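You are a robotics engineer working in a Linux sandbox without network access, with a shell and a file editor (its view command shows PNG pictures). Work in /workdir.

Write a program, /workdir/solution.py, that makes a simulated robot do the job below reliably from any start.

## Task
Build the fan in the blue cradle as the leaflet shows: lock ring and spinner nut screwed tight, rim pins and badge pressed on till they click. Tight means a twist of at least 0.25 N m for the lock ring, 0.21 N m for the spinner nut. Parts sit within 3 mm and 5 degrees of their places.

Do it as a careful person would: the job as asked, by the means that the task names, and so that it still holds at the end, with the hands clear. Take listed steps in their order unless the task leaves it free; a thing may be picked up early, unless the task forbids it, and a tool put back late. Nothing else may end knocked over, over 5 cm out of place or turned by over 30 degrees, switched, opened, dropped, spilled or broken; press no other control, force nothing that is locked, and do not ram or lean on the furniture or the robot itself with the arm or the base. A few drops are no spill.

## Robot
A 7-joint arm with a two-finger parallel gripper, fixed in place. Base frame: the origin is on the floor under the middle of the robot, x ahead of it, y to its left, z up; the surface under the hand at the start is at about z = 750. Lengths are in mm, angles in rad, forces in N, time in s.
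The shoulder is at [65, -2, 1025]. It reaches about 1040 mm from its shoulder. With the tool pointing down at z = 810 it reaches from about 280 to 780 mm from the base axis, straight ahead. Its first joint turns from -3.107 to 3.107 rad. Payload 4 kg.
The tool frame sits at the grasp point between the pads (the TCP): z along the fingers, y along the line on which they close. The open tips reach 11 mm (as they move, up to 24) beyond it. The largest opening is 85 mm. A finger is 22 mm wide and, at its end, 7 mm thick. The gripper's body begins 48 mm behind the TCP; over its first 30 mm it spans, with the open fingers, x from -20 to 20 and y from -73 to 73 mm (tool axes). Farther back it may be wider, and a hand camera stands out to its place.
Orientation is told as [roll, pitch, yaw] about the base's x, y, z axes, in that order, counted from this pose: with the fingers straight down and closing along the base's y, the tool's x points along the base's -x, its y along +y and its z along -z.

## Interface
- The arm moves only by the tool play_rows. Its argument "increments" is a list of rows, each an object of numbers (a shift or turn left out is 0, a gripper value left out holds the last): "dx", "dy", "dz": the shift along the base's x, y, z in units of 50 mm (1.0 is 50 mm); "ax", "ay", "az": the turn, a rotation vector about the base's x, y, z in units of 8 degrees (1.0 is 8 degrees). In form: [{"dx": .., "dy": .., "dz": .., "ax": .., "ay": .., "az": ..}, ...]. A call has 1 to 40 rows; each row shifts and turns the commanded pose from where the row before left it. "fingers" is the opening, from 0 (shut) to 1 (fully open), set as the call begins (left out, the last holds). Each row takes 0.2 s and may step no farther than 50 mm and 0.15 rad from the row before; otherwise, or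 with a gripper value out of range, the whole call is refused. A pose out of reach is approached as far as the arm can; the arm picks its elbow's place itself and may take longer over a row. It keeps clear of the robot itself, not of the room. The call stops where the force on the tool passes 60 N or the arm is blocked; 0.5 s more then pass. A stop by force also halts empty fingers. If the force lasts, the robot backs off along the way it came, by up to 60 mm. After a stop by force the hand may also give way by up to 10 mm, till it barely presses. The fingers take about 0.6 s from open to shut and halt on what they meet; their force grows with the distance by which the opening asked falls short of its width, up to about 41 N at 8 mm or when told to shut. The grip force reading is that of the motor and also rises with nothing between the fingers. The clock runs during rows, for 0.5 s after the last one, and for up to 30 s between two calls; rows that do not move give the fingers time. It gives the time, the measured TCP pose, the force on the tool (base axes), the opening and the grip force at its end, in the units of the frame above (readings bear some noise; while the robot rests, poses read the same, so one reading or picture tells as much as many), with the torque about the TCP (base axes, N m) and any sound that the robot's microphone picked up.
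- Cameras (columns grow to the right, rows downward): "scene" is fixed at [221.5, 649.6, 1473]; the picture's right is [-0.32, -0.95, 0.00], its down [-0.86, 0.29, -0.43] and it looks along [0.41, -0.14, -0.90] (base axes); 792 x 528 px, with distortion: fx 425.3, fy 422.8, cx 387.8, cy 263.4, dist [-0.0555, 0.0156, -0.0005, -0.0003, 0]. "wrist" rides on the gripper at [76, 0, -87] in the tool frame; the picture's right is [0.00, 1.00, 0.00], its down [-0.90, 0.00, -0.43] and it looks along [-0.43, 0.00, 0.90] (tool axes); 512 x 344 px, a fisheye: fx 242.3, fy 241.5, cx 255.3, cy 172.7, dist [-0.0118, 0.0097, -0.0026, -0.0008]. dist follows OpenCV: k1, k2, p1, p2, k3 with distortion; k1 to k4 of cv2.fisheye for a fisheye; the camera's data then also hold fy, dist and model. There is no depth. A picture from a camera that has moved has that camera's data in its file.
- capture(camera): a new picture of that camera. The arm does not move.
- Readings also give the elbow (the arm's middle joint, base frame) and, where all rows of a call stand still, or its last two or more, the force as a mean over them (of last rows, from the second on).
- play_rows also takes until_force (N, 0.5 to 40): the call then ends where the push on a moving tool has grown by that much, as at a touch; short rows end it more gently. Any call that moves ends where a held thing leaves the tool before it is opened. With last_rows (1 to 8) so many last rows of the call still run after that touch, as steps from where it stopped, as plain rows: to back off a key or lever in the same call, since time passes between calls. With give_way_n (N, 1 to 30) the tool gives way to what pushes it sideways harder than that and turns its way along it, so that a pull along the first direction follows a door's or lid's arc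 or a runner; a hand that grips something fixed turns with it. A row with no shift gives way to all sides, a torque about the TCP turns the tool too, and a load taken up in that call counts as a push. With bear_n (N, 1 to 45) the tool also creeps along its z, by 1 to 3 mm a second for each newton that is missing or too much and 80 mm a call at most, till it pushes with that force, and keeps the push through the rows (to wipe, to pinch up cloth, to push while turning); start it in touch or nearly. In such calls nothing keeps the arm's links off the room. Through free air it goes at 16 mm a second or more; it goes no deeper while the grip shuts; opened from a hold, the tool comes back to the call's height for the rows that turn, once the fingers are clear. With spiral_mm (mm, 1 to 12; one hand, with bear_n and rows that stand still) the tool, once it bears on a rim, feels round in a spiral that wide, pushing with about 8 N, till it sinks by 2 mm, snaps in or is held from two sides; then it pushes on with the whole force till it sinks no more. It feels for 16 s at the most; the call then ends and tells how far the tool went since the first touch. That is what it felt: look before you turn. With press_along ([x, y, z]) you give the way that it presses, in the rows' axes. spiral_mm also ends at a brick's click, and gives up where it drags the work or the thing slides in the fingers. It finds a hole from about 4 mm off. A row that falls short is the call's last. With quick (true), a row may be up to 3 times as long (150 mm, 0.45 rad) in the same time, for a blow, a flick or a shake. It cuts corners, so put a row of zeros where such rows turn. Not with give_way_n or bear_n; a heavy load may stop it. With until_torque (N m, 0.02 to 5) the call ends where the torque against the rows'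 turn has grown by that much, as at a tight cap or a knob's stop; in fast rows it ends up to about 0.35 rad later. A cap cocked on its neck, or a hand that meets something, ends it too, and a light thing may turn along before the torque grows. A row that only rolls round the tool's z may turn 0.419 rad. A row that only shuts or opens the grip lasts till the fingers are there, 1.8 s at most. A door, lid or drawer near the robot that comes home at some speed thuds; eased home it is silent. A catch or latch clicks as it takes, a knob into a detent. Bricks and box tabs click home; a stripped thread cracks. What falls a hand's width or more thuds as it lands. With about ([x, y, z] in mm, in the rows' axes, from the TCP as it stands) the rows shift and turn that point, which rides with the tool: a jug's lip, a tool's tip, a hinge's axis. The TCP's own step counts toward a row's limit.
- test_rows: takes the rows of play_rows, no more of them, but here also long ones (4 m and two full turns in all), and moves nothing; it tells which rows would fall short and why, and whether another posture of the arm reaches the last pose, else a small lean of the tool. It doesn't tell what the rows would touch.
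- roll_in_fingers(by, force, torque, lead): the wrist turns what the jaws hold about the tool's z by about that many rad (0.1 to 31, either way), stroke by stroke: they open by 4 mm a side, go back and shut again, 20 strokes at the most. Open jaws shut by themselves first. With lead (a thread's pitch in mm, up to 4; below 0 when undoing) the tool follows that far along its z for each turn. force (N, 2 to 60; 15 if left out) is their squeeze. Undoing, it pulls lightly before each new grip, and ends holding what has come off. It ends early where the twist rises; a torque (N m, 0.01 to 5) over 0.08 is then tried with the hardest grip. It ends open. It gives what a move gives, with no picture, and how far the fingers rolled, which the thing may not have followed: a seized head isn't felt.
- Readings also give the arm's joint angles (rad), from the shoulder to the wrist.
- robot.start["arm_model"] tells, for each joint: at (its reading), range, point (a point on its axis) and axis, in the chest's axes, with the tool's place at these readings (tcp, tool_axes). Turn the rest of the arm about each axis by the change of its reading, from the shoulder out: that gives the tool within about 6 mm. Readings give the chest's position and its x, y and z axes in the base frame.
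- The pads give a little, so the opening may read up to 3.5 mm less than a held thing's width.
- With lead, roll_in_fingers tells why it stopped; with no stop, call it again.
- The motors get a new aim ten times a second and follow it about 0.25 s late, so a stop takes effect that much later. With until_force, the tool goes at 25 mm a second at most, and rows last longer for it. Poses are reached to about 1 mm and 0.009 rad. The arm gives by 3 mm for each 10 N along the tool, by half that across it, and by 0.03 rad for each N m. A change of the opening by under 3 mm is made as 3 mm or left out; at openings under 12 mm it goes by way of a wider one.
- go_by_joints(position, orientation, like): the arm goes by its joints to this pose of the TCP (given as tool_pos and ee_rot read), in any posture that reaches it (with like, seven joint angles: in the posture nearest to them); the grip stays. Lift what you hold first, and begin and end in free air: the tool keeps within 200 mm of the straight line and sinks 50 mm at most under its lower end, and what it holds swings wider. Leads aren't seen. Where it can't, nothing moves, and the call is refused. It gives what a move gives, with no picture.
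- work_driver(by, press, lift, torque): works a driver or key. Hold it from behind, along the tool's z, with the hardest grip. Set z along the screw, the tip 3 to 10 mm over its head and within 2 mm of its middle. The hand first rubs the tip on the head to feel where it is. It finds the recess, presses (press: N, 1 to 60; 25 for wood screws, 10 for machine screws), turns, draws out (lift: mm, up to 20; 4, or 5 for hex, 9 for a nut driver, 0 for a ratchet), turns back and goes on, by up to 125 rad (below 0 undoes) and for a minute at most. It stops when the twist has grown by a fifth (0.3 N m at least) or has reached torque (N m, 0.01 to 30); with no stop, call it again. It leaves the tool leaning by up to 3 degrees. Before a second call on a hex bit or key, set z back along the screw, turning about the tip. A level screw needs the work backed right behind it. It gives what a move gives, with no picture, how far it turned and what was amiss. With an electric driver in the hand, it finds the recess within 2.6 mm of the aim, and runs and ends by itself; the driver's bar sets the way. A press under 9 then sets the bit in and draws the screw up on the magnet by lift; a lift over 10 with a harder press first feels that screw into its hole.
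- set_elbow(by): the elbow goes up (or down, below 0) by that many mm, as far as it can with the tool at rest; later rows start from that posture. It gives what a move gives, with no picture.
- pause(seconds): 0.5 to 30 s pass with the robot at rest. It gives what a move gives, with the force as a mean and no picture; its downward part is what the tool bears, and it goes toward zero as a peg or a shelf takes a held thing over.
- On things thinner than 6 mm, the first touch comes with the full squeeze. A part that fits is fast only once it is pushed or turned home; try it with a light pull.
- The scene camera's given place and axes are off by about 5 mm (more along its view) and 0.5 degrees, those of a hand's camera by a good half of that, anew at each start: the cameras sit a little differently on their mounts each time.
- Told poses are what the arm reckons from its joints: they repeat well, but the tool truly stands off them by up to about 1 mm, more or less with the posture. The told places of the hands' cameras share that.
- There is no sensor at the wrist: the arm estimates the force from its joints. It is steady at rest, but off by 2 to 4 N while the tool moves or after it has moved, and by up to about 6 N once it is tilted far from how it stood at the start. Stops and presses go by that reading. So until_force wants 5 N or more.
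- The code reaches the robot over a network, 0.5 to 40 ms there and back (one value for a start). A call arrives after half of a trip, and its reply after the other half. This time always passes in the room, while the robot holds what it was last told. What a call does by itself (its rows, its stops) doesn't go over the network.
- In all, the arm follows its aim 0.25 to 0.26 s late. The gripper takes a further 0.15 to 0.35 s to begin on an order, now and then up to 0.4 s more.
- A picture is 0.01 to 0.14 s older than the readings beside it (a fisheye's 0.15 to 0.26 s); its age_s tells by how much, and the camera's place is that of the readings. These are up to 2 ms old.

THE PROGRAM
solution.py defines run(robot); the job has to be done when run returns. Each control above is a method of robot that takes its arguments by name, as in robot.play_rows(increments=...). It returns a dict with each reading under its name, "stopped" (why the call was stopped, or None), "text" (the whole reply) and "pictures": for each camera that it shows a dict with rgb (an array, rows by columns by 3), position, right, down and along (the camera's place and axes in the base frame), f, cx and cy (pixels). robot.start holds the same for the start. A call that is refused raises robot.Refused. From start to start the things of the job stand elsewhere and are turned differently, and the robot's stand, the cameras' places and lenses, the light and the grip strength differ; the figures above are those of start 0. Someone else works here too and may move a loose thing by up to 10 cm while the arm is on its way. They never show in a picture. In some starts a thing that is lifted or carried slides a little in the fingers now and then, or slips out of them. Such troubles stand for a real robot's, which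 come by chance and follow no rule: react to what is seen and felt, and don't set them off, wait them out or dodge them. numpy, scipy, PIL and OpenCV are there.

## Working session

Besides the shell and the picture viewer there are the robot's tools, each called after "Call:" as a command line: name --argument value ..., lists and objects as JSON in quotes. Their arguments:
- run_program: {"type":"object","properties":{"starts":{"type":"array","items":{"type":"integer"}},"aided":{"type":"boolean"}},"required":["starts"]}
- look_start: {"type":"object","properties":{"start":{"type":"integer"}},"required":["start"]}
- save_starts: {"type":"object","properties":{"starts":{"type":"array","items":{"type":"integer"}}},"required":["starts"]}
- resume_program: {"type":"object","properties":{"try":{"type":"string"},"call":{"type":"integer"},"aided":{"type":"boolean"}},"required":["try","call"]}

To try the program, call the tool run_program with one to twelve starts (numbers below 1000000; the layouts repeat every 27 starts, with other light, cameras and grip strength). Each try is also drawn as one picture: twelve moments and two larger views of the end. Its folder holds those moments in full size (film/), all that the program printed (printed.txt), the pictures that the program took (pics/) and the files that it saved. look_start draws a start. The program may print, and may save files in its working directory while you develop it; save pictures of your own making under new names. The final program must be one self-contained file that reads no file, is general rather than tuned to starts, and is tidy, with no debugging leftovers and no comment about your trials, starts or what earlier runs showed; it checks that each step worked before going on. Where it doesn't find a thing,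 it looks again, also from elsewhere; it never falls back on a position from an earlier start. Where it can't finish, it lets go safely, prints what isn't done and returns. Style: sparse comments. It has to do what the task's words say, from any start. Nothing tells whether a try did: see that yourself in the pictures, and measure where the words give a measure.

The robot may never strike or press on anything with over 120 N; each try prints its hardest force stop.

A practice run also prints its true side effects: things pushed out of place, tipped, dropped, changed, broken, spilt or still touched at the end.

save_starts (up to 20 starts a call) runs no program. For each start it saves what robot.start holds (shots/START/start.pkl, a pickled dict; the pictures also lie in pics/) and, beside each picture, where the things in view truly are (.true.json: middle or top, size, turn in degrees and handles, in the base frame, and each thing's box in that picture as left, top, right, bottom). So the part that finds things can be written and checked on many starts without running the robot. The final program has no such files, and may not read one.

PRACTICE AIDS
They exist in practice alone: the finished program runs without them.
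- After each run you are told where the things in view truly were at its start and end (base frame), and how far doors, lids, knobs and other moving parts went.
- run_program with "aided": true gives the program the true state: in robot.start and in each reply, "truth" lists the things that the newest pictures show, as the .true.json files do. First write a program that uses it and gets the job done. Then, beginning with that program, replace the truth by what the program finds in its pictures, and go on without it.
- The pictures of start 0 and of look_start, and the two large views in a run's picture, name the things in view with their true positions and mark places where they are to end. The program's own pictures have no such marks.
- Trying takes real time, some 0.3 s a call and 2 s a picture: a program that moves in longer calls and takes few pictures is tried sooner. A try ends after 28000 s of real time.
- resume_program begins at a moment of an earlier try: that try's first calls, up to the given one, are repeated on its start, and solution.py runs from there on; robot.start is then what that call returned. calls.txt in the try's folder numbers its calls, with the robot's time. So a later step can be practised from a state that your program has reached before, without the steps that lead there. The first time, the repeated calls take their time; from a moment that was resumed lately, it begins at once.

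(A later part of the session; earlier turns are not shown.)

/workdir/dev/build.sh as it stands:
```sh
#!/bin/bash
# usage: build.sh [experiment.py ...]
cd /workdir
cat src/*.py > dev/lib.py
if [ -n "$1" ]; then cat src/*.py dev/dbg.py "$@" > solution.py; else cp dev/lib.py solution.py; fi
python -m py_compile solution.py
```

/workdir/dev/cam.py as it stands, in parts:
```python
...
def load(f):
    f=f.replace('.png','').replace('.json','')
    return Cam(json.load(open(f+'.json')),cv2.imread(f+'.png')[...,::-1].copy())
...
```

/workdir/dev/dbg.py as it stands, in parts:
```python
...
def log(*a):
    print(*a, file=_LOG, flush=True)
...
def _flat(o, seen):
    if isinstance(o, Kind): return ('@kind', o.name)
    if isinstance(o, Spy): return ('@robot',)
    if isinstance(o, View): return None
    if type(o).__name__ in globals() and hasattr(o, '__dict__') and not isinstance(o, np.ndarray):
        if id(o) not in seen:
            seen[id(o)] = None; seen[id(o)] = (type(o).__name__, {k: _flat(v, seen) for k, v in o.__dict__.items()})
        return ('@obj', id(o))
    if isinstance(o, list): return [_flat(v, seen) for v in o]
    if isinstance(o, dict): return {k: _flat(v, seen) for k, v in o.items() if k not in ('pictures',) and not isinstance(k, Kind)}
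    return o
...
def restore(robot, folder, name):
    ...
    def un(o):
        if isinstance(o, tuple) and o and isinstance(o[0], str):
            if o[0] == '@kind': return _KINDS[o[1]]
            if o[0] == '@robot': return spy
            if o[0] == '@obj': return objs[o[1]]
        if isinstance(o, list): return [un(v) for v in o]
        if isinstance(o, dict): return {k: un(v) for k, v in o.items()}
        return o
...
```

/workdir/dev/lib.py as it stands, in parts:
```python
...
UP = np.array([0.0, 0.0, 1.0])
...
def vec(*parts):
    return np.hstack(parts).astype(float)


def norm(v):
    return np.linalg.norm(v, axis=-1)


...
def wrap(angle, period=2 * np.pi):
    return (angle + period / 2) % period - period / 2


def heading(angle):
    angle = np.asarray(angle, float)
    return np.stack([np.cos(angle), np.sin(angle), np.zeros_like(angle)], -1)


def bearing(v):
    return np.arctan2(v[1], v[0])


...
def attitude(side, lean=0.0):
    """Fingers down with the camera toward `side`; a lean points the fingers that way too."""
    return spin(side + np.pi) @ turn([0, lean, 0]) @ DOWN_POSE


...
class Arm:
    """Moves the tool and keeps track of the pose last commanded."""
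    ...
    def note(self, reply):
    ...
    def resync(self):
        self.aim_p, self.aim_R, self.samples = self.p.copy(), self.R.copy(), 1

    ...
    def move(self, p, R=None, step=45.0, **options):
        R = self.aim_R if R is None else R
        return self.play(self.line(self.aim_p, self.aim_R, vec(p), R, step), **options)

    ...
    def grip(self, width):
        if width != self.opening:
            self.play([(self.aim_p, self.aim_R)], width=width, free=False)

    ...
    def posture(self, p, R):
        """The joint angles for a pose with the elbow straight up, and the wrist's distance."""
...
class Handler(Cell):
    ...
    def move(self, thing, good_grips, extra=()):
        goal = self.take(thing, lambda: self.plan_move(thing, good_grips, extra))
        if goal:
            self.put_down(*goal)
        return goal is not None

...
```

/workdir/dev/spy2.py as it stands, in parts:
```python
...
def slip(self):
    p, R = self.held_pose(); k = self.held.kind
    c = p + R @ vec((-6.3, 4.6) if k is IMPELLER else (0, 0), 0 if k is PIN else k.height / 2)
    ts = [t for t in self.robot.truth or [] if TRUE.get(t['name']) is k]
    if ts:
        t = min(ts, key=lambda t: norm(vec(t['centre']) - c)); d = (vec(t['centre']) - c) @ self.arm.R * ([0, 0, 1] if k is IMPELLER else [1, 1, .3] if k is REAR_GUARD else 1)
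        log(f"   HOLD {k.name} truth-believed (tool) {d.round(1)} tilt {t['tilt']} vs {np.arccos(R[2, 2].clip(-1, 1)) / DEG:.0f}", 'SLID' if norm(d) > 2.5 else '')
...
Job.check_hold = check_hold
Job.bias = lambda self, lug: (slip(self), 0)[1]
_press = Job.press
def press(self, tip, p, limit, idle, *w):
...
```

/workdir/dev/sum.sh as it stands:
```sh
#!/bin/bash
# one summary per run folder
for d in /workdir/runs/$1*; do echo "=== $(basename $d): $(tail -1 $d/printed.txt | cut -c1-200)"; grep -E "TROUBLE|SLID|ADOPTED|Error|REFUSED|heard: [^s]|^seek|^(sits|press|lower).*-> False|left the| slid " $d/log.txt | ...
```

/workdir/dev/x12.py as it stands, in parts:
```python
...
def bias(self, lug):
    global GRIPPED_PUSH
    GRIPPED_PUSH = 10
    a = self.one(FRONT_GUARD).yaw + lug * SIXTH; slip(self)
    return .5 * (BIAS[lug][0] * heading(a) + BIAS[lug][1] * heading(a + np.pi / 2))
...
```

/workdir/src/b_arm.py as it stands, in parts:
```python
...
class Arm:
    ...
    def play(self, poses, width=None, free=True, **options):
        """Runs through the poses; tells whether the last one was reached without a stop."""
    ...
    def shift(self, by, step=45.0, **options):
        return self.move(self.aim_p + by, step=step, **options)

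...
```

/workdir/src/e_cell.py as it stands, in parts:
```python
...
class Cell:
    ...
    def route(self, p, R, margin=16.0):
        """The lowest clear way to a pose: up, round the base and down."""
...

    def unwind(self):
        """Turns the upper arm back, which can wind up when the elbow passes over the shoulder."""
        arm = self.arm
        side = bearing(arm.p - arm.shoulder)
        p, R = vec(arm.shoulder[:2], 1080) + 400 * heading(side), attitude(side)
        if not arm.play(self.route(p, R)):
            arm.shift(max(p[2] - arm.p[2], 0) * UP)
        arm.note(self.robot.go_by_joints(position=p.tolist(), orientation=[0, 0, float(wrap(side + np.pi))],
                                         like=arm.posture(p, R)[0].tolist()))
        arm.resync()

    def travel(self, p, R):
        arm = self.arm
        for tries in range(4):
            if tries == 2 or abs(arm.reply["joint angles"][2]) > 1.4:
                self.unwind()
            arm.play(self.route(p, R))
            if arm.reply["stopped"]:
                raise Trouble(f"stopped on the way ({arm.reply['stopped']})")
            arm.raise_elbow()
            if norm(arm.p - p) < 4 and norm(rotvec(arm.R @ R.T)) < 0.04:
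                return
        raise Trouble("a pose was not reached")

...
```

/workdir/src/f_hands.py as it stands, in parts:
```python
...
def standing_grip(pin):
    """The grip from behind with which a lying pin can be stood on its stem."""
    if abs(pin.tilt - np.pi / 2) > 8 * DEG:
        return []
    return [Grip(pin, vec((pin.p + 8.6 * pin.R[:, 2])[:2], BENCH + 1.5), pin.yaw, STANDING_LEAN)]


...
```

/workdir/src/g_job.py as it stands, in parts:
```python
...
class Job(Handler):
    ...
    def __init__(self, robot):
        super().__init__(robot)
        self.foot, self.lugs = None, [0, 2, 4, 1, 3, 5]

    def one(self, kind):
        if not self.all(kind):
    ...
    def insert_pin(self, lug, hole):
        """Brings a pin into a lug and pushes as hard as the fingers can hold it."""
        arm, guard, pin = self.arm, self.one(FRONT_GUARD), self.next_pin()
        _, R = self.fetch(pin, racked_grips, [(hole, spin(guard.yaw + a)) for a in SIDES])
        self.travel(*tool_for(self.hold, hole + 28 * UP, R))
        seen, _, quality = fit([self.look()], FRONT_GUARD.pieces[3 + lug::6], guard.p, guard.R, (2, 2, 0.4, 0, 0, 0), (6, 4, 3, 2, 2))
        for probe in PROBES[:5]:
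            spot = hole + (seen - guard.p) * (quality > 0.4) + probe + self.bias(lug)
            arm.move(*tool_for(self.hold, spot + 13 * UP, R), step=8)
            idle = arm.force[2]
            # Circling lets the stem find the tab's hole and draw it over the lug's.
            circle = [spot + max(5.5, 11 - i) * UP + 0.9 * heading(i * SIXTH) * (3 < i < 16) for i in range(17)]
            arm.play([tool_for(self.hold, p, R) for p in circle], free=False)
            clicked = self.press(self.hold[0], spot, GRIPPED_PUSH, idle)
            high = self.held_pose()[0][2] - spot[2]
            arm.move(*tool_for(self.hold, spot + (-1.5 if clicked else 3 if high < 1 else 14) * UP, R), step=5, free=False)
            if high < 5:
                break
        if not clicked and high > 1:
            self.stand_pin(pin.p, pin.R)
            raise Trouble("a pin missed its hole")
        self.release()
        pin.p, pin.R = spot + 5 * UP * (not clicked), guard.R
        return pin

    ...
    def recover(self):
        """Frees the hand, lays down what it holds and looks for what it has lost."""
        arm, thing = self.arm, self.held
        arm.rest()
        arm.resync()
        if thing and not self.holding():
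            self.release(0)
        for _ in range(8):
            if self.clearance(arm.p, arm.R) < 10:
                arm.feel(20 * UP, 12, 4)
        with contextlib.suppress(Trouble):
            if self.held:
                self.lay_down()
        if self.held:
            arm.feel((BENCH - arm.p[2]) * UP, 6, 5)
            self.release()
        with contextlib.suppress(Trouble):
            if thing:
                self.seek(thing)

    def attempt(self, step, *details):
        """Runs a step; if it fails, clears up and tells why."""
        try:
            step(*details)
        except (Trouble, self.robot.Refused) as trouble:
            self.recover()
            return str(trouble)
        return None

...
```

Call:
resume_program --try "049_start14" --call 94

```text
start 14: the program ran to its end; ended at 162 s after 7 calls; force stops 0; side effects: sf pin2 is still touched; picture: runs/050_start14/film.png
truly, at the start (base frame, mm): fan motor middle [617.0, -374.0, 813.0], turned -163.0 degrees; dished rear guard middle [363.0, 330.0, 772.0], turned -150.0 degrees; shaft collar middle [416.0, -146.0, 755.0], turned 25.0 degrees; small impeller middle [713.0, 228.0, 761.0], turned -70.0 degrees; small front guard middle [372.0, -339.0, 782.0], turned 164.0 degrees; lock ring middle [589.0, 14.0, 757.0], turned 85.0 degrees; spinner nut middle [688.0, -468.0, 761.0], turned 126.0 degrees; centre badge middle [577.0, 452.0, 755.0], turned -130.0 degrees; rim pin middle [559.0, 148.0, 756.0], turned 138.0 degrees; rim pin middle [420.0, 139.0, 756.0], turned -175.0 degrees; rim pin middle [491.0, -154.0, 756.0], turned 102.0 degrees; rim pin middle [408.0, 63.0, 756.0], turned -106.0 degrees; rim pin middle [656.0, 16.0, 756.0],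 turned 179.0 degrees; rim pin middle [593.0, 97.0, 756.0], turned 14.0 degrees; leaflet middle [790.0, -163.0, 883.0], turned -92.0 degrees
truly, at the end (base frame, mm): fan motor middle [617.0, -374.0, 813.0], turned -163.0 degrees; dished rear guard middle [363.0, 330.0, 772.0], turned -150.0 degrees; shaft collar middle [416.0, -146.0, 755.0], turned 25.0 degrees; small impeller middle [713.0, 228.0, 761.0], turned -70.0 degrees; small front guard middle [372.0, -339.0, 782.0], turned 164.0 degrees; lock ring middle [589.0, 14.0, 757.0], turned 85.0 degrees; spinner nut middle [688.0, -468.0, 761.0], turned 126.0 degrees; centre badge middle [577.0, 452.0, 755.0], turned -130.0 degrees; rim pin middle [559.0, 148.0, 756.0], turned 138.0 degrees; rim pin middle [430.0, 141.0, 1060.0], turned -75.0 degrees; rim pin middle [300.0, -61.0, 766.0], turned -18.0 degrees; rim pin middle [408.0, 57.0, 756.0], turned -1.0 degrees; rim pin middle [656.0, 16.0, 756.0], turned 179.0 degrees; rim pin middle [593.0, 97.0, 756.0], turned 14.0 degrees
```

```bash
cd /workdir && cut -c1-300 runs/050_start14/log.txt | head -40
```

```text
time: 161.9
tool_pos: [434.0, 142.3, 1079.6]
ee_rot: [0.0, -0.003, -2.777]
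force: [-2.2, 0.0, -1.4]
wrist_torque: [0.05, -0.29, -0.01]
width: 12.9
grip_force: 42.0
joint angles: [2.59, -0.431, 1.836, 1.531, 0.415, 1.501, -0.396]
elbow: [211.9, -78.1, 1410.1]
joints allow a turn about the tool's z of: [2.967, -4.014]
chest position: [0.0, -0.2, 1024.7]
chest axes: [[1.0, 0.0, 0.0], [0.0, 1.0, 0.0], [0.0, 0.0, 1.0]]
q [ 2.59 -0.43  1.84  1.53  0.41  1.5  -0.4 ] ideal (array([0.36, 0.22, 0.  , 1.5 , 0.  , 1.42, 0.  ]), np.float64(541.9532203325714))
400 1080 [ 0.36  0.21  0.    1.51 -0.    1.42 -0.  ] REFUSED it found no way there; nothing moved
400 1040 [ 0.36  0.23  0.    1.61 -0.    1.3  -0.  ] REFUSED it found no way there; nothing moved
400 1000 [ 0.36  0.26  0.    1.7  -0.    1.17 -0.  ] REFUSED it found no way there; nothing moved
360 1040 [ 0.36  0.14  0.    1.73 -0.    1.27 -0.  ] REFUSED it found no way there; nothing moved
330 1040 [ 0.36  0.07  0.    1.81 -0.    1.26 -0.  ] REFUSED it found no way there; nothing moved
450 1080 [ 0.36  0.33  0.    1.34 -0.    1.47 -0.  ] REFUSED it found no way there; nothing moved
500 1000 [ 0.36  0.49  0.    1.36 -0.    1.29 -0.  ] REFUSED it found no way there; nothing moved
```

```bash
cd /workdir && cat > dev/fk.py <<'E'
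import pickle, numpy as np, cv2
np.set_printoptions(precision=2, suppress=True, linewidth=200)
m=pickle.load(open('/workdir/shots/14/start.pkl','rb'))['arm_model']
def fk(q):
    P=np.array(m['point']+[m['tcp']],float); A=np.array(m['axis'],float); R=np.array(m['tool_axes']).T
    for i in range(7):
        T=cv2.Rodrigues(A[i]/np.linalg.norm(A[i])*(q[i]-m['at'][i]))[0]
        P[i+1:]=(P[i+1:]-P[i])@T.T+P[i]; A[i+1:]=A[i+1:]@T.T; R=T@R
    return P+[0,0,1025],R
if __name__=='__main__':
    a=np.array([2.59, -0.431, 1.836, 1.531, 0.415, 1.501, -0.396]); b=np.array([0.36,0.21,0,1.51,0,1.42,0])
    for t in np.linspace(0,1,9):
        P,R=fk(a+(b-a)*t); print(t,P[-1],P[3],R[:,2])
E
python dev/fk.py; grep -n "go_b" runs/04*/log.txt runs/039*/log.txt | cut -c1-250 | head
```

```text
0.0 [ 433.85  142.71 1079.93] [ 212.06  -77.75 1409.91] [-0. -0. -1.]
0.125 [ 428.18  129.54 1125.53] [ 162.43  -94.27 1422.37] [ 0.09  0.06 -0.99]
0.25 [ 418.43  123.44 1159.72] [ 116.92  -90.69 1432.17] [ 0.17  0.07 -0.98]
0.375 [ 409.34  125.07 1178.91] [  82.48  -71.15 1439.3 ] [ 0.23  0.05 -0.97]
0.5 [ 404.97  132.03 1181.71] [  63.9   -41.96 1443.82] [ 0.25  0.02 -0.97]
0.625 [ 406.97  140.12 1169.13] [  63.17  -10.66 1445.75] [ 0.24 -0.02 -0.97]
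0.75 [ 414.19  145.43 1144.44] [  79.22   15.16 1445.16] [ 0.18 -0.05 -0.98]
0.875 [ 423.77  145.93 1112.74] [ 108.19   28.87 1442.09] [ 0.1  -0.04 -0.99]
1.0 [ 433.01  141.9  1080.35] [ 143.96   25.85 1436.58] [ 0.  0. -1.]
runs/041_start32/log.txt:9:  #41 go_b  t259.2 p[298.8, 321.0, 1080.2] f[-1.5, -0.1, 1.8] m[-0.1, -0.18, 0.2] q[0.9, 0.2, -0.0] w22.4 g0.0 
runs/041_start32/log.txt:20:  #51 go_b  t285.2 p[330.8, 295.0, 1080.2] f[-1.1, 0.2, 1.1] m[-0.04, -0.08, 0.19] q[0.8, 0.2, 0.0] w85.2 g0.1 
runs/049_start14/log.txt:87:  #95 go_by_joints REFUSED it found no way there; nothing moved
runs/049_start14/log.txt:89:  #98 go_by_joints REFUSED it found no way there; nothing moved
runs/049_start14/log.txt:116:    arm.note(self.robot.go_by_joints(position=p.tolist(), orientation=[0, 0, float(wrap(side + np.pi))],
runs/049_start14/log.txt:167:    arm.note(self.robot.go_by_joints(position=p.tolist(), orientation=[0, 0, float(wrap(side + np.pi))],
runs/049_start26/log.txt:2:  #2 go_b  t12.6 p[460.0, 9.9, 1080.6] f[1.2, -1.5, 1.1] m[0.21, 0.07, 0.11] q[0.0, 0.2, 0.0] w85.3 g0.0 
```

```bash
cd /workdir && head -4 runs/049_start26/log.txt | cut -c1-200; cat > dev/x14.py <<'E'
def run(robot):
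    m = _pk.load(open('/workdir/shots/14/start.pkl', 'rb'))
    robot.start.setdefault('arm_model', m['arm_model'])
    arm = Arm(robot); q0 = vec(arm.reply['joint angles'])
    side = bearing(arm.p - arm.shoulder)
    def go(tag, r, z, like=None):
        p, R = vec(arm.shoulder[:2], z) + r * heading(side), attitude(side)
        ideal = arm.posture(p, R)[0]
        k = {} if like is None else dict(like=(vec(arm.reply['joint angles']) * (1 - like) + like * ideal).tolist())
        try:
            arm.note(robot.go_by_joints(position=p.tolist(), orientation=[0, 0, float(wrap(side + np.pi))], **k)); arm.resync()
            log(tag, r, z, like, arm.reply['joint angles'], arm.reply['time']); return True
        except robot.Refused as e: log(tag, r, z, like, 'REFUSED', e)
    go('nolike', 400, 1080)
    go('same', 400, 1080, 0.0)
    go('quarter', 400, 1080, 0.25)
    go('half', 400, 1080, 0.5)
    go('full', 400, 1080, 1.0)
    arm.note(robot.set_elbow(by=80)); arm.resync(); log('elbow', arm.reply['joint angles'], arm.reply['elbow'])
    go('full', 400, 1080, 1.0)
    arm.move(vec(arm.shoulder[:2], 1080) + 320 * heading(side)); arm.note(robot.set_elbow(by=80)); arm.resync(); log('elbow', arm.reply['joint angles'], arm.reply['elbow'])
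    go('full', 320, 1080, 1.0)
    go('full', 400, 1080, 1.0)
    arm.grip(40)
    go('open', 400, 1080, 1.0)
E
dev/build.sh dev/x14.py
```

```text
  #1 play26  t5.8 p[460.2, 10.0, 1079.7] f[1.2, -0.2, -0.2] m[0.04, 0.07, 0.12] q[2.5, -0.3, 2.3] w85.3 g0.0 
  #2 go_b  t12.6 p[460.0, 9.9, 1080.6] f[1.2, -1.5, 1.1] m[0.21, 0.07, 0.11] q[0.0, 0.2, 0.0] w85.3 g0.0 
  #3 play8  t14.8 p[379.9, -77.8, 1079.4] f[0.3, -0.2, 2.5] m[0.04, 0.04, 0.05] q[-0.1, -0.3, 0.1] w85.3 g0.0 
  #6 play7  t19.0 p[298.8, -227.8, 1079.5] f[-0.3, -0.7, 0.5] m[0.04, -0.18, 0.18] q[-0.4, -0.3, 0.3] w85.3 g0.1 
```

Call:
resume_program --try "049_start14" --call 94

```text
start 14: the program ran to its end; ended at 181 s after 13 calls; force stops 0; side effects: none; picture: runs/051_start14/film.png
truly, at the start (base frame, mm): fan motor middle [617.0, -374.0, 813.0], turned -163.0 degrees; dished rear guard middle [363.0, 330.0, 772.0], turned -150.0 degrees; shaft collar middle [416.0, -146.0, 755.0], turned 25.0 degrees; small impeller middle [713.0, 228.0, 761.0], turned -70.0 degrees; small front guard middle [372.0, -339.0, 782.0], turned 164.0 degrees; lock ring middle [589.0, 14.0, 757.0], turned 85.0 degrees; spinner nut middle [688.0, -468.0, 761.0], turned 126.0 degrees; centre badge middle [577.0, 452.0, 755.0], turned -130.0 degrees; rim pin middle [559.0, 148.0, 756.0], turned 138.0 degrees; rim pin middle [420.0, 139.0, 756.0], turned -175.0 degrees; rim pin middle [491.0, -154.0, 756.0], turned 102.0 degrees; rim pin middle [408.0, 63.0, 756.0], turned -106.0 degrees; rim pin middle [656.0, 16.0, 756.0], turned 179.0 degrees; rim pin middle [593.0, 97.0, 756.0], turned 14.0 degrees; leaflet middle [790.0, -163.0, 883.0], turned -92.0 degrees
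truly, at the end (base frame, mm): fan motor middle [617.0, -374.0, 813.0], turned -163.0 degrees; dished rear guard middle [363.0, 330.0, 772.0], turned -150.0 degrees; shaft collar middle [416.0, -146.0, 755.0], turned 25.0 degrees; small impeller middle [713.0, 228.0, 761.0], turned -70.0 degrees; small front guard middle [372.0, -339.0, 782.0], turned 164.0 degrees; lock ring middle [589.0, 14.0, 757.0], turned 85.0 degrees; spinner nut middle [688.0, -468.0, 761.0], turned 126.0 degrees; centre badge middle [577.0, 452.0, 755.0], turned -130.0 degrees; rim pin middle [559.0, 148.0, 756.0], turned 138.0 degrees; rim pin middle [461.0, 152.0, 757.0], turned 111.0 degrees; rim pin middle [300.0, -61.0, 766.0], turned -18.0 degrees; rim pin middle [408.0, 57.0, 756.0], turned -1.0 degrees; rim pin middle [656.0, 16.0, 756.0], turned 179.0 degrees; rim pin middle [593.0, 97.0, 756.0], turned 14.0 degrees
```

```bash
cd /workdir && cut -c1-300 runs/051_start14/log.txt | head -40
```

```text
nolike 400 1080 None [2.581, -0.44, 1.812, 1.532, 0.428, 1.506, -0.412] 162.7
same 400 1080 0.0 [2.576, -0.45, 1.796, 1.532, 0.438, 1.511, -0.424] 163.5
quarter 400 1080 0.25 [2.571, -0.468, 1.766, 1.532, 0.457, 1.52, -0.445] 164.2
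half 400 1080 0.5 REFUSED it found no way there; nothing moved
full 400 1080 1.0 REFUSED it found no way there; nothing moved
elbow [2.744, -0.3, 2.18, 1.529, 0.246, 1.443, -0.211] [176.1, -32.2, 1428.2]
full 400 1080 1.0 REFUSED it found no way there; nothing moved
elbow [2.527, -0.002, 2.224, 1.749, 0.0, 1.391, 0.059] [66.0, 15.0, 1446.0]
full 320 1080 1.0 [1.883, -0.026, 1.531, 1.752, 0.026, 1.393, 0.005] 173.9
full 400 1080 1.0 [0.365, 0.213, 0.007, 1.508, -0.002, 1.421, 0.003] 178.8
open 400 1080 1.0 [0.367, 0.213, 0.007, 1.506, -0.002, 1.422, 0.003] 180.6
```

```bash
cd /workdir && cp -r src src_w6 && python - <<'E'
import re
def sub(f, a, b):
    s = open(f).read(); assert s.count(a) == 1, (f, a, s.count(a)); open(f, 'w').write(s.replace(a, b))
s = open('src/e_cell.py').read()
old = s[s.index('    def unwind(self):'):s.index('    def travel(self')]
sub('src/e_cell.py', old, '''    def unwind(self):
        """Turns the upper arm back, which can wind up when the elbow passes over the shoulder."""
        arm = self.arm
        side = bearing(arm.p - arm.shoulder)
        near, far = (arm.shoulder + 55 * UP + reach * heading(side) for reach in (315, 400))
        if not arm.play(self.route(near, attitude(side))):
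            arm.shift(max(near[2] - arm.p[2], 0) * UP)
        # With the upper arm upright it can spin without swinging the hand.
        arm.note(self.robot.set_elbow(by=200))
        with contextlib.suppress(self.robot.Refused):
            arm.note(self.robot.go_by_joints(position=far.tolist(), orientation=[0, 0, float(wrap(side + np.pi))],
                                             like=arm.posture(far, attitude(side))[0].tolist()))
        arm.resync()

''')
sub('src/b_arm.py', 'set_elbow(by=80)', 'set_elbow(by=200)')
sub('src/f_hands.py', '8.6 * pin.R', '8.3 * pin.R')
sub('src/g_job.py', '''        self.foot, self.lugs = None, [0, 2, 4, 1, 3, 5]
''', '''        self.foot, self.lugs = None, [0, 2, 4, 1, 3, 5]
        self.mishaps = Trouble, robot.Refused
''')
s = open('src/g_job.py').read()
s = s.replace('contextlib.suppress(Trouble)', 'contextlib.suppress(*self.mishaps)').replace('except (Trouble, self.robot.Refused) as trouble', 'except self.mishaps as trouble')
s = s.replace(' + self.bias(lug)', '')
open('src/g_job.py', 'w').write(s)
sub('dev/spy2.py', 'Job.bias = lambda self, lug: (slip(self), 0)[1]\n', '')
sub('dev/dbg.py', "    if isinstance(o, View): return None\n", "    if isinstance(o, View): return None\n    if isinstance(o, tuple) and o and o[0] is Trouble: return ('@mishaps',)\n")
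sub('dev/dbg.py', "            if o[0] == '@robot': return spy\n", "            if o[0] == '@robot': return spy\n            if o[0] == '@mishaps': return Trouble, robot.Refused\n")
E
python - <<'E'
import pickle,glob
import numpy as np
for i in range(40):
    s=pickle.load(open(f'/workdir/shots/{i}/start.pkl','rb'))
    print(i, s['chest position'], s['tool_pos'], np.round(s['joint angles'],1)[:3], end=' | ' if i%2==0 else '\n')
E
dev/build.sh dev/spy2.py dev/x11.py
```

```text
0 [0.1, -0.0, 1025.0] [199.3, 414.5, 1028.2] [ 1.2  0.3 -0. ] | 1 [-0.0, 0.1, 1024.6] [497.1, 58.8, 1015.0] [-0.5  0.5 -0.9]
2 [-0.1, -0.0, 1024.7] [460.9, 287.8, 1055.0] [ 0.5  0.5 -0.3] | 3 [-0.1, -0.1, 1024.9] [484.3, 25.0, 1066.6] [-0.6  0.4 -1. ]
4 [0.1, 0.1, 1024.8] [425.9, 61.4, 1085.0] [-0.8  0.5 -1.5] | 5 [0.1, -0.1, 1024.8] [354.1, 293.2, 1038.7] [ 0.7  0.3 -0.1]
6 [0.1, -0.1, 1024.6] [220.0, 403.9, 1061.6] [1.2 0.3 0. ] | 7 [0.0, 0.1, 1024.8] [405.3, 186.0, 1090.4] [-0.   0.2 -0.6]
8 [0.1, -0.1, 1024.8] [460.0, 3.2, 1032.0] [-0.8  0.8 -1.7] | 9 [-0.0, -0.0, 1024.9] [281.5, 318.6, 1051.7] [ 0.9  0.2 -0. ]
10 [-0.1, -0.1, 1024.7] [385.7, 296.1, 1012.8] [ 0.6  0.4 -0.1] | 11 [0.0, -0.0, 1024.7] [53.6, 456.7, 1018.3] [ 1.6  0.4 -0. ]
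12 [-0.1, -0.1, 1025.0] [542.4, 35.4, 1007.0] [-0.5  0.6 -0.9] | 13 [0.0, 0.1, 1024.6] [27.8, 375.6, 1088.2] [ 1.6  0.2 -0. ]
14 [0.0, -0.2, 1024.7] [466.1, -225.0, 1057.0] [-0.1  0.4  0.7] | 15 [-0.1, -0.0, 1024.9] [189.5, 324.8, 1096.7] [1.2 0.1 0. ]
16 [-0.1, 0.1, 1024.7] [320.8, 329.8, 1075.1] [0.9 0.3 0. ] | 17 [-0.1, -0.1, 1024.7] [85.3, 448.5, 1088.6] [1.5 0.3 0. ]
18 [-0.0, -0.0, 1024.7] [404.6, 307.8, 1030.4] [ 0.6  0.4 -0.2] | 19 [-0.0, -0.3, 1024.7] [284.6, 361.1, 1067.5] [ 1.   0.3 -0.1]
20 [-0.2, -0.2, 1024.7] [131.3, 401.8, 1069.1] [ 1.3  0.2 -0.1] | 21 [0.0, 0.1, 1024.8] [507.8, 130.2, 1093.7] [-0.2  0.5 -0.9]
22 [-0.1, -0.1, 1024.7] [459.0, -32.6, 1031.1] [ 2.2 -0.9  1.3] | 23 [0.0, -0.1, 1024.8] [50.8, 372.7, 1077.2] [ 1.6  0.2 -0. ]
24 [0.0, -0.1, 1024.8] [176.4, 332.1, 1104.4] [1.2 0.1 0. ] | 25 [-0.1, -0.0, 1024.8] [462.9, 50.3, 1015.7] [-0.7  0.7 -1.5]
26 [0.0, -0.2, 1024.7] [472.3, 9.9, 1031.9] [ 2.3 -0.8  1.5] | 27 [0.0, 0.0, 1024.8] [370.9, 271.7, 1017.6] [ 0.6  0.3 -0.2]
28 [0.1, 0.0, 1024.8] [481.7, 119.5, 1039.9] [-0.4  0.5 -1.1] | 29 [-0.2, -0.1, 1024.7] [505.5, 20.6, 1060.8] [-0.6  0.5 -1.1]
30 [0.1, 0.0, 1024.7] [538.1, -72.9, 1004.4] [0.3 0.5 0.7] | 31 [0.0, 0.1, 1024.8] [480.0, 254.8, 1059.6] [ 0.3  0.5 -0.4]
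32 [0.0, -0.0, 1024.7] [51.3, 372.9, 1107.5] [ 1.6  0.1 -0. ] | 33 [-0.0, -0.0, 1024.9] [352.2, 295.4, 1019.9] [ 0.7  0.3 -0.1]
34 [0.1, -0.1, 1024.9] [379.7, 260.0, 1014.5] [ 0.5  0.3 -0.3] | 35 [0.0, -0.1, 1024.8] [476.7, -131.9, 1035.3] [0.3 0.4 0.9]
36 [-0.1, 0.1, 1024.8] [456.1, 60.4, 1039.6] [-0.6  0.4 -1.1] | 37 [0.1, -0.1, 1024.8] [410.7, 123.5, 1009.0] [-0.4  0.3 -0.9]
38 [0.1, 0.1, 1024.8] [330.5, 320.0, 1064.4] [ 0.8  0.3 -0. ] | 39 [0.2, -0.0, 1024.9] [481.3, 252.2, 1044.0] [ 0.3  0.5 -0.4]
```

Call:
run_program --starts '[40,41,42,43,44,45,46,47]' --aided true

```text
start 40: the program ran to its end; ended at 1325 s after 692 calls; force stops 0; side effects: none; picture: runs/052_start40/film.png
truly, at the start (base frame, mm): fan motor middle [437.0, 491.0, 813.0], turned -50.0 degrees; dished rear guard middle [61.0, 546.0, 772.0], turned -48.0 degrees; shaft collar middle [643.0, 219.0, 755.0], turned -8.0 degrees; small impeller middle [336.0, 683.0, 761.0], turned -35.0 degrees; small front guard middle [534.0, 111.0, 782.0], turned -44.0 degrees; lock ring middle [561.0, 335.0, 757.0], turned 72.0 degrees; spinner nut middle [619.0, 290.0, 761.0], turned 77.0 degrees; centre badge middle [-39.0, 715.0, 755.0], turned 69.0 degrees; rim pin middle [509.0, 375.0, 756.0], turned 6.0 degrees; rim pin middle [274.0, 340.0, 756.0], turned 153.0 degrees; rim pin middle [252.0, 501.0, 756.0], turned -50.0 degrees; rim pin middle [168.0, 388.0, 756.0], turned 14.0 degrees; rim pin middle [479.0, 404.0, 756.0], turned -114.0 degrees; rim pin middle [456.0, 296.0, 756.0], turned -46.0 degrees
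truly, at the end (base frame, mm): fan motor middle [339.0, 396.0, 823.0], turned -44.0 degrees; dished rear guard middle [339.0, 396.0, 842.0], turned -47.0 degrees; small impeller middle [335.0, 390.0, 861.0], turned -89.0 degrees; small front guard middle [340.0, 396.0, 892.0], turned 13.0 degrees; lock ring middle [339.0, 396.0, 831.0], turned 37.0 degrees; spinner nut middle [339.0, 396.0, 883.0], turned 34.0 degrees; centre badge middle [340.0, 396.0, 924.0], turned 67.0 degrees; rim pin middle [417.0, 313.0, 864.0], turned 176.0 degrees; rim pin middle [372.0, 506.0, 864.0], turned 37.0 degrees; rim pin middle [261.0, 479.0, 864.0], turned 119.0 degrees; rim pin middle [450.0, 423.0, 864.0], turned -68.0 degrees; rim pin middle [306.0, 287.0, 864.0], turned 145.0 degrees; rim pin middle [228.0, 370.0, 865.0], turned 29.0 degrees; leaflet middle [681.0, 524.0, 883.0], turned -41.0 degrees
The fan is built.

start 41: the program ran to its end; ended at 1433 s after 732 calls; force stops 0; side effects: none; picture: runs/052_start41/film.png
truly, at the start (base frame, mm): fan motor middle [618.0, -374.0, 813.0], turned -163.0 degrees; dished rear guard middle [363.0, 330.0, 772.0], turned -150.0 degrees; shaft collar middle [416.0, -146.0, 755.0], turned 25.0 degrees; small impeller middle [713.0, 229.0, 761.0], turned -70.0 degrees; small front guard middle [372.0, -339.0, 782.0], turned 164.0 degrees; lock ring middle [589.0, 14.0, 757.0], turned 85.0 degrees; spinner nut middle [688.0, -468.0, 761.0], turned 126.0 degrees; centre badge middle [577.0, 452.0, 755.0], turned -130.0 degrees; rim pin middle [559.0, 148.0, 756.0], turned 138.0 degrees; rim pin middle [420.0, 139.0, 756.0], turned -175.0 degrees; rim pin middle [492.0, -154.0, 756.0], turned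 102.0 degrees; rim pin middle [408.0, 63.0, 756.0], turned -106.0 degrees; rim pin middle [656.0, 16.0, 756.0], turned 179.0 degrees; rim pin middle [593.0, 98.0, 756.0], turned 14.0 degrees; leaflet middle [790.0, -163.0, 883.0], turned -92.0 degrees
truly, at the end (base frame, mm): fan motor middle [470.0, -10.0, 823.0], turned -90.0 degrees; dished rear guard middle [470.0, -10.0, 842.0], turned 149.0 degrees; small impeller middle [466.0, -16.0, 861.0], turned -90.0 degrees; small front guard middle [471.0, -10.0, 892.0], turned -151.0 degrees; lock ring middle [470.0, -10.0, 831.0], turned 42.0 degrees; spinner nut middle [470.0, -10.0, 883.0], turned 111.0 degrees; centre badge middle [471.0, -10.0, 924.0], turned -160.0 degrees; rim pin middle [372.0, 49.0, 864.0], turned -104.0 degrees; rim pin middle [570.0, 46.0, 864.0], turned -85.0 degrees; rim pin middle [469.0, -124.0, 864.0], turned -151.0 degrees; rim pin middle [568.0, -68.0, 864.0], turned 77.0 degrees; rim pin middle [472.0, 104.0, 864.0], turned 57.0 degrees; rim pin middle [371.0, -65.0, 864.0], turned -19.0 degrees; leaflet middle [790.0, -163.0, 883.0], turned -92.0 degrees
The fan is built.

start 42: the program ran to its end; ended at 1634 s after 891 calls; force stops 0; side effects: none; picture: runs/052_start42/film.png
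truly, at the start (base frame, mm): fan motor middle [583.0, 361.0, 813.0], turned 121.0 degrees; dished rear guard middle [187.0, 400.0, 772.0], turned -45.0 degrees; shaft collar middle [651.0, 226.0, 755.0], turned -93.0 degrees; small impeller middle [325.0, 659.0, 761.0], turned 179.0 degrees; small front guard middle [624.0, -17.0, 782.0], turned -39.0 degrees; lock ring middle [823.0, -133.0, 757.0], turned 52.0 degrees; spinner nut middle [482.0, 73.0, 761.0], turned 46.0 degrees; centre badge middle [393.0, 355.0, 755.0], turned -25.0 degrees; rim pin middle [353.0, 199.0, 756.0], turned 74.0 degrees; rim pin middle [482.0, 144.0, 756.0], turned 3.0 degrees; rim pin middle [428.0, 125.0, 756.0], turned -155.0 degrees; rim pin middle [536.0, 127.0, 756.0], turned -31.0 degrees; rim pin middle [355.0, 63.0, 756.0], turned -170.0 degrees; rim pin middle [317.0, 251.0, 756.0], turned 167.0 degrees
truly, at the end (base frame, mm): dished rear guard middle [481.0, 255.0, 842.0], turned -109.0 degrees; small impeller middle [473.0, 256.0, 861.0], turned -150.0 degrees; small front guard middle [481.0, 255.0, 892.0], turned 12.0 degrees; lock ring middle [481.0, 255.0, 831.0], turned 68.0 degrees; centre badge middle [481.0, 255.0, 924.0], turned -55.0 degrees; rim pin middle [593.0, 277.0, 864.0], turned 132.0 degrees; rim pin middle [517.0, 363.0, 864.0], turned -20.0 degrees; rim pin middle [556.0, 169.0, 864.0], turned -105.0 degrees; rim pin middle [406.0, 340.0, 864.0], turned -5.0 degrees; rim pin middle [369.0, 232.0, 864.0], turned 25.0 degrees; rim pin middle [445.0, 147.0, 864.0], turned -101.0 degrees; leaflet middle [738.0, 432.0, 883.0], turned -49.0 degrees
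The fan is built.

start 43: the program ran to its end; ended at 1321 s after 682 calls; force stops 0; side effects: none; picture: runs/052_start43/film.png
truly, at the start (base frame, mm): fan motor middle [403.0, 262.0, 813.0], turned 86.0 degrees; dished rear guard middle [58.0, 539.0, 772.0], turned -41.0 degrees; shaft collar middle [652.0, 348.0, 755.0], turned -125.0 degrees; small impeller middle [266.0, 658.0, 761.0], turned -30.0 degrees; small front guard middle [539.0, 45.0, 782.0], turned -7.0 degrees; lock ring middle [689.0, 245.0, 757.0], turned -143.0 degrees; spinner nut middle [789.0, 265.0, 761.0], turned -101.0 degrees; centre badge middle [143.0, 806.0, 755.0], turned -15.0 degrees; rim pin middle [355.0, 144.0, 756.0], turned -115.0 degrees; rim pin middle [415.0, 506.0, 756.0], turned 162.0 degrees; rim pin middle [318.0, 293.0, 756.0], turned 90.0 degrees; rim pin middle [316.0, 172.0, 756.0], turned 109.0 degrees; rim pin middle [261.0, 378.0, 759.0], turned -133.0 degrees; rim pin middle [257.0, 325.0, 756.0], turned -142.0 degrees
truly, at the end (base frame, mm): fan motor middle [339.0, 397.0, 823.0], turned -45.0 degrees; dished rear guard middle [339.0, 397.0, 842.0], turned -106.0 degrees; small impeller middle [342.0, 390.0, 861.0], turned -29.0 degrees; small front guard middle [339.0, 397.0, 892.0], turned 74.0 degrees; lock ring middle [339.0, 397.0, 831.0], turned 173.0 degrees; spinner nut middle [339.0, 397.0, 883.0], turned -114.0 degrees; centre badge middle [339.0, 397.0, 924.0], turned -45.0 degrees; rim pin middle [450.0, 423.0, 864.0], turned -93.0 degrees; rim pin middle [418.0, 314.0, 864.0], turned -124.0 degrees; rim pin middle [307.0, 287.0, 864.0], turned 43.0 degrees; rim pin middle [371.0, 506.0, 864.0], turned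 179.0 degrees; rim pin middle [260.0, 479.0, 864.0], turned 71.0 degrees; rim pin middle [228.0, 370.0, 864.0], turned 39.0 degrees; leaflet middle [669.0, 553.0, 883.0], turned -45.0 degrees
The fan is built.

start 44: the program ran to its end; ended at 1380 s after 708 calls; force stops 0; side effects: none; picture: runs/052_start44/film.png
truly, at the start (base frame, mm): fan motor middle [668.0, 304.0, 813.0], turned -144.0 degrees; dished rear guard middle [32.0, 646.0, 772.0], turned -46.0 degrees; shaft collar middle [473.0, 472.0, 755.0], turned -97.0 degrees; small impeller middle [305.0, 708.0, 761.0], turned 152.0 degrees; small front guard middle [391.0, 234.0, 782.0], turned 147.0 degrees; lock ring middle [562.0, 65.0, 757.0], turned -8.0 degrees; spinner nut middle [435.0, 536.0, 761.0], turned 176.0 degrees; centre badge middle [126.0, 818.0, 755.0], turned -34.0 degrees; rim pin middle [350.0, 481.0, 756.0], turned 45.0 degrees; rim pin middle [237.0, 594.0, 756.0], turned -63.0 degrees; rim pin middle [236.0, 361.0, 756.0], turned 119.0 degrees; rim pin middle [106.0, 337.0, 756.0], turned 41.0 degrees; rim pin middle [211.0, 560.0, 756.0], turned -35.0 degrees; rim pin middle [177.0, 515.0, 756.0], turned -68.0 degrees; leaflet middle [622.0, 560.0, 883.0], turned -46.0 degrees
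truly, at the end (base frame, mm): dished rear guard middle [268.0, 467.0, 842.0], turned -47.0 degrees; small impeller middle [262.0, 472.0, 861.0], turned -177.0 degrees; small front guard middle [268.0, 468.0, 892.0], turned -167.0 degrees; lock ring middle [268.0, 467.0, 831.0], turned 47.0 degrees; spinner nut middle [268.0, 467.0, 883.0], turned -168.0 degrees; centre badge middle [268.0, 468.0, 924.0], turned -34.0 degrees; rim pin middle [302.0, 576.0, 864.0], turned 149.0 degrees; rim pin middle [346.0, 384.0, 864.0], turned -57.0 degrees; rim pin middle [235.0, 358.0, 864.0], turned -63.0 degrees; rim pin middle [191.0, 551.0, 864.0], turned -28.0 degrees; rim pin middle [379.0, 493.0, 864.0], turned -60.0 degrees; leaflet middle [622.0, 560.0, 883.0], turned -46.0 degrees
The fan is built.

start 45: the program ran to its end; ended at 1366 s after 705 calls; force stops 0; side effects: none; picture: runs/052_start45/film.png
truly, at the start (base frame, mm): fan motor middle [623.0, 265.0, 813.0], turned -68.0 degrees; dished rear guard middle [245.0, 362.0, 772.0], turned 73.0 degrees; shaft collar middle [915.0, -47.0, 755.0], turned 60.0 degrees; small impeller middle [450.0, 547.0, 761.0], turned 48.0 degrees; small front guard middle [612.0, 26.0, 782.0], turned -41.0 degrees; lock ring middle [820.0, -105.0, 757.0], turned -13.0 degrees; spinner nut middle [611.0, 381.0, 761.0], turned 130.0 degrees; centre badge middle [162.0, 631.0, 755.0], turned -71.0 degrees; rim pin middle [475.0, 147.0, 756.0], turned -66.0 degrees; rim pin middle [403.0, 145.0, 756.0], turned -137.0 degrees; rim pin middle [424.0, 186.0, 756.0], turned 58.0 degrees; rim pin middle [562.0, 404.0, 756.0], turned -64.0 degrees; rim pin middle [690.0, 284.0, 756.0], turned -136.0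 degrees; rim pin middle [502.0, 399.0, 756.0], turned -17.0 degrees
truly, at the end (base frame, mm): fan motor middle [481.0, 255.0, 823.0], turned -44.0 degrees; dished rear guard middle [481.0, 254.0, 842.0], turned 15.0 degrees; small impeller middle [489.0, 254.0, 861.0], turned 29.0 degrees; small front guard middle [481.0, 255.0, 892.0], turned 15.0 degrees; lock ring middle [481.0, 255.0, 831.0], turned 34.0 degrees; spinner nut middle [481.0, 255.0, 883.0], turned 111.0 degrees; centre badge middle [481.0, 255.0, 924.0], turned -41.0 degrees; rim pin middle [562.0, 174.0, 864.0], turned 148.0 degrees; rim pin middle [510.0, 365.0, 864.0], turned 99.0 degrees; rim pin middle [400.0, 335.0, 864.0], turned -14.0 degrees; rim pin middle [591.0, 284.0, 864.0], turned 92.0 degrees; rim pin middle [452.0, 144.0, 864.0], turned 59.0 degrees; rim pin middle [371.0, 225.0, 864.0], turned 73.0 degrees; leaflet middle [800.0, 419.0, 883.0], turned -45.0 degrees
The fan is built.

start 46: the program ran to its end; ended at 1349 s after 701 calls; force stops 0; side effects: none; picture: runs/052_start46/film.png
truly, at the start (base frame, mm): fan motor middle [602.0, 263.0, 813.0], turned 102.0 degrees; dished rear guard middle [-22.0, 625.0, 772.0], turned -43.0 degrees; shaft collar middle [246.0, 334.0, 755.0], turned 41.0 degrees; small impeller middle [227.0, 762.0, 761.0], turned -36.0 degrees; small front guard middle [431.0, 170.0, 782.0], turned -44.0 degrees; lock ring middle [588.0, 373.0, 757.0], turned -129.0 degrees; spinner nut middle [433.0, 380.0, 761.0], turned 115.0 degrees; centre badge middle [48.0, 809.0, 755.0], turned -45.0 degrees; rim pin middle [155.0, 405.0, 756.0], turned 128.0 degrees; rim pin middle [362.0, 387.0, 756.0], turned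 52.0 degrees; rim pin middle [213.0, 238.0, 756.0], turned -123.0 degrees; rim pin middle [189.0, 370.0, 756.0], turned -5.0 degrees; rim pin middle [334.0, 319.0, 756.0], turned -39.0 degrees; rim pin middle [341.0, 537.0, 756.0], turned 2.0 degrees
truly, at the end (base frame, mm): fan motor middle [268.0, 467.0, 823.0], turned 136.0 degrees; dished rear guard middle [268.0, 467.0, 842.0], turned -45.0 degrees; small impeller middle [267.0, 459.0, 861.0], turned -61.0 degrees; small front guard middle [268.0, 467.0, 892.0], turned 15.0 degrees; lock ring middle [268.0, 467.0, 831.0], turned -115.0 degrees; spinner nut middle [268.0, 467.0, 883.0], turned 161.0 degrees; centre badge middle [48.0, 809.0, 755.0], turned -45.0 degrees; rim pin middle [239.0, 357.0, 864.0], turned -46.0 degrees; rim pin middle [298.0, 577.0, 864.0], turned 60.0 degrees; rim pin middle [349.0, 386.0, 864.0], turned 180.0 degrees; rim pin middle [378.0, 496.0, 864.0], turned -120.0 degrees; rim pin middle [188.0, 548.0, 864.0], turned 89.0 degrees; leaflet middle [560.0, 658.0, 883.0], turned -47.0 degrees
Stopped: no pin is at hand. Not done: rim pin 6, badge.

start 47: the program ran to its end; ended at 1473 s after 783 calls; force stops 0; side effects: none; picture: runs/052_start47/film.png
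truly, at the start (base frame, mm): fan motor middle [563.0, 432.0, 813.0], turned -174.0 degrees; dished rear guard middle [171.0, 566.0, 772.0], turned 138.0 degrees; shaft collar middle [485.0, 350.0, 755.0], turned 46.0 degrees; small impeller middle [397.0, 754.0, 761.0], turned 105.0 degrees; small front guard middle [565.0, 184.0, 782.0], turned -42.0 degrees; lock ring middle [821.0, 248.0, 757.0], turned 104.0 degrees; spinner nut middle [665.0, 340.0, 761.0], turned 49.0 degrees; centre badge middle [130.0, 773.0, 755.0], turned -175.0 degrees; rim pin middle [360.0, 393.0, 756.0], turned -38.0 degrees; rim pin middle [408.0, 340.0, 756.0], turned -67.0 degrees; rim pin middle [346.0, 601.0, 756.0], turned 136.0 degrees; rim pin middle [503.0, 390.0, 756.0], turned 24.0 degrees; rim pin middle [396.0, 229.0, 756.0], turned -137.0 degrees; rim pin middle [334.0, 417.0, 756.0], turned 52.0 degrees
truly, at the end (base frame, mm): dished rear guard middle [410.0, 467.0, 842.0], turned 133.0 degrees; small impeller middle [414.0, 474.0, 861.0], turned 94.0 degrees; small front guard middle [410.0, 467.0, 892.0], turned -47.0 degrees; lock ring middle [410.0, 467.0, 831.0], turned -56.0 degrees; spinner nut middle [410.0, 467.0, 883.0], turned 1.0 degrees; centre badge middle [410.0, 467.0, 924.0], turned -175.0 degrees; rim pin middle [299.0, 442.0, 865.0], turned 54.0 degrees; rim pin middle [332.0, 551.0, 864.0], turned 147.0 degrees; rim pin middle [488.0, 384.0, 864.0], turned 60.0 degrees; rim pin middle [521.0, 493.0, 864.0], turned -91.0 degrees; rim pin middle [377.0, 358.0, 864.0], turned 77.0 degrees; rim pin middle [443.0, 576.0, 865.0], turned 115.0 degrees; leaflet middle [721.0, 554.0, 883.0], turned -53.0 degrees
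The fan is built.
```

```bash
cd /workdir && dev/sum.sh 052 170 16; grep -h "GAP" runs/052*/log.txt | awk '{print $2}' | sort -n | uniq -c | tr '\n' ';'
```

```text
=== 052_start40: The fan is built.
=== 052_start41: The fan is built.
rack_pin(rim pin@[21.5 -144.2 6.5]y-258t90) TROUBLE the rim pin was not gripped
seek(rim pin@[21.7 -144.3 6.6]y-259t90) -> None [0.5s]
seek(shaft collar@[-129.9 -144.6 0]y0t0) -> None [0.4s]
=== 052_start42: The fan is built.
lower([0.7 -0.6 100] 36.00) -> False [0.2s]
put_on(impeller [0 0.52 1.05 1.57 2.09 2.62 3.14 3.67 4.19 4.71 5.24 5.76] 0.00) TROUBLE the impeller did not go on
seek(impeller@[175.8 388.7 0]y58t0) -> None [0.4s]
 #604 play22 t1273.7 p[494.2, 269.1, 984.1] f[-1.5, 0.2, 2.1] q[0.7, 0.5, 0.3] w0.0 g27.1 heard: thud | stopped in row 16: the held thing left the tool; the commanded pos
fit_pin() TROUBLE stopped on the way (stopped in row 16: the held thing left the tool; the commanded pose is now the measured one)
seek(rim pin@[17.6 -3.2 207.4]y-39t0) -> None [2.9s]
=== 052_start43: The fan is built.
=== 052_start44: The fan is built.
=== 052_start45: The fan is built.
=== 052_start46: Stopped: no pin is at hand. Not done: rim pin 6, badge.
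press([4.74 -0 26.66] [-98.5 57.8 114.2] 28.00 1.20) -> False [0.1s]
 #522 play1 {'fingers': 0.16} t1133.5 p[152.0, 436.6, 896.6] f[-0.34, -1.32, 0.99] q[1.6, 0.5, 0.4] w14.4 g0.0 heard: thud
press([0 0 23.84] [-101.9 59.8 125.1] 50 1.40 2.60) -> False [0.0s]
seek(rim pin@[-98.5 57.8 119.2]y75t0) -> None [2.6s]
fit_pin() TROUBLE a pin did not click
      5 fit_pin() TROUBLE no pin is at hand
=== 052_start47: The fan is built.
rack_pin(rim pin@[11.7 -120.1 6.5]y24t90) TROUBLE something is in the way at the rim pin
rack_pin(rim pin@[11 -120 6.5]y24t90) TROUBLE something is in the way at the rim pin
rack_pin(rim pin@[11.1 -120.2 6.5]y24t90) TROUBLE something is in the way at the rim pin
seek(front guard@[-90.1 -309.3 0]y18t0) -> None [0.4s]
     19 0.0;     29 1.0;      1 2.0;
```

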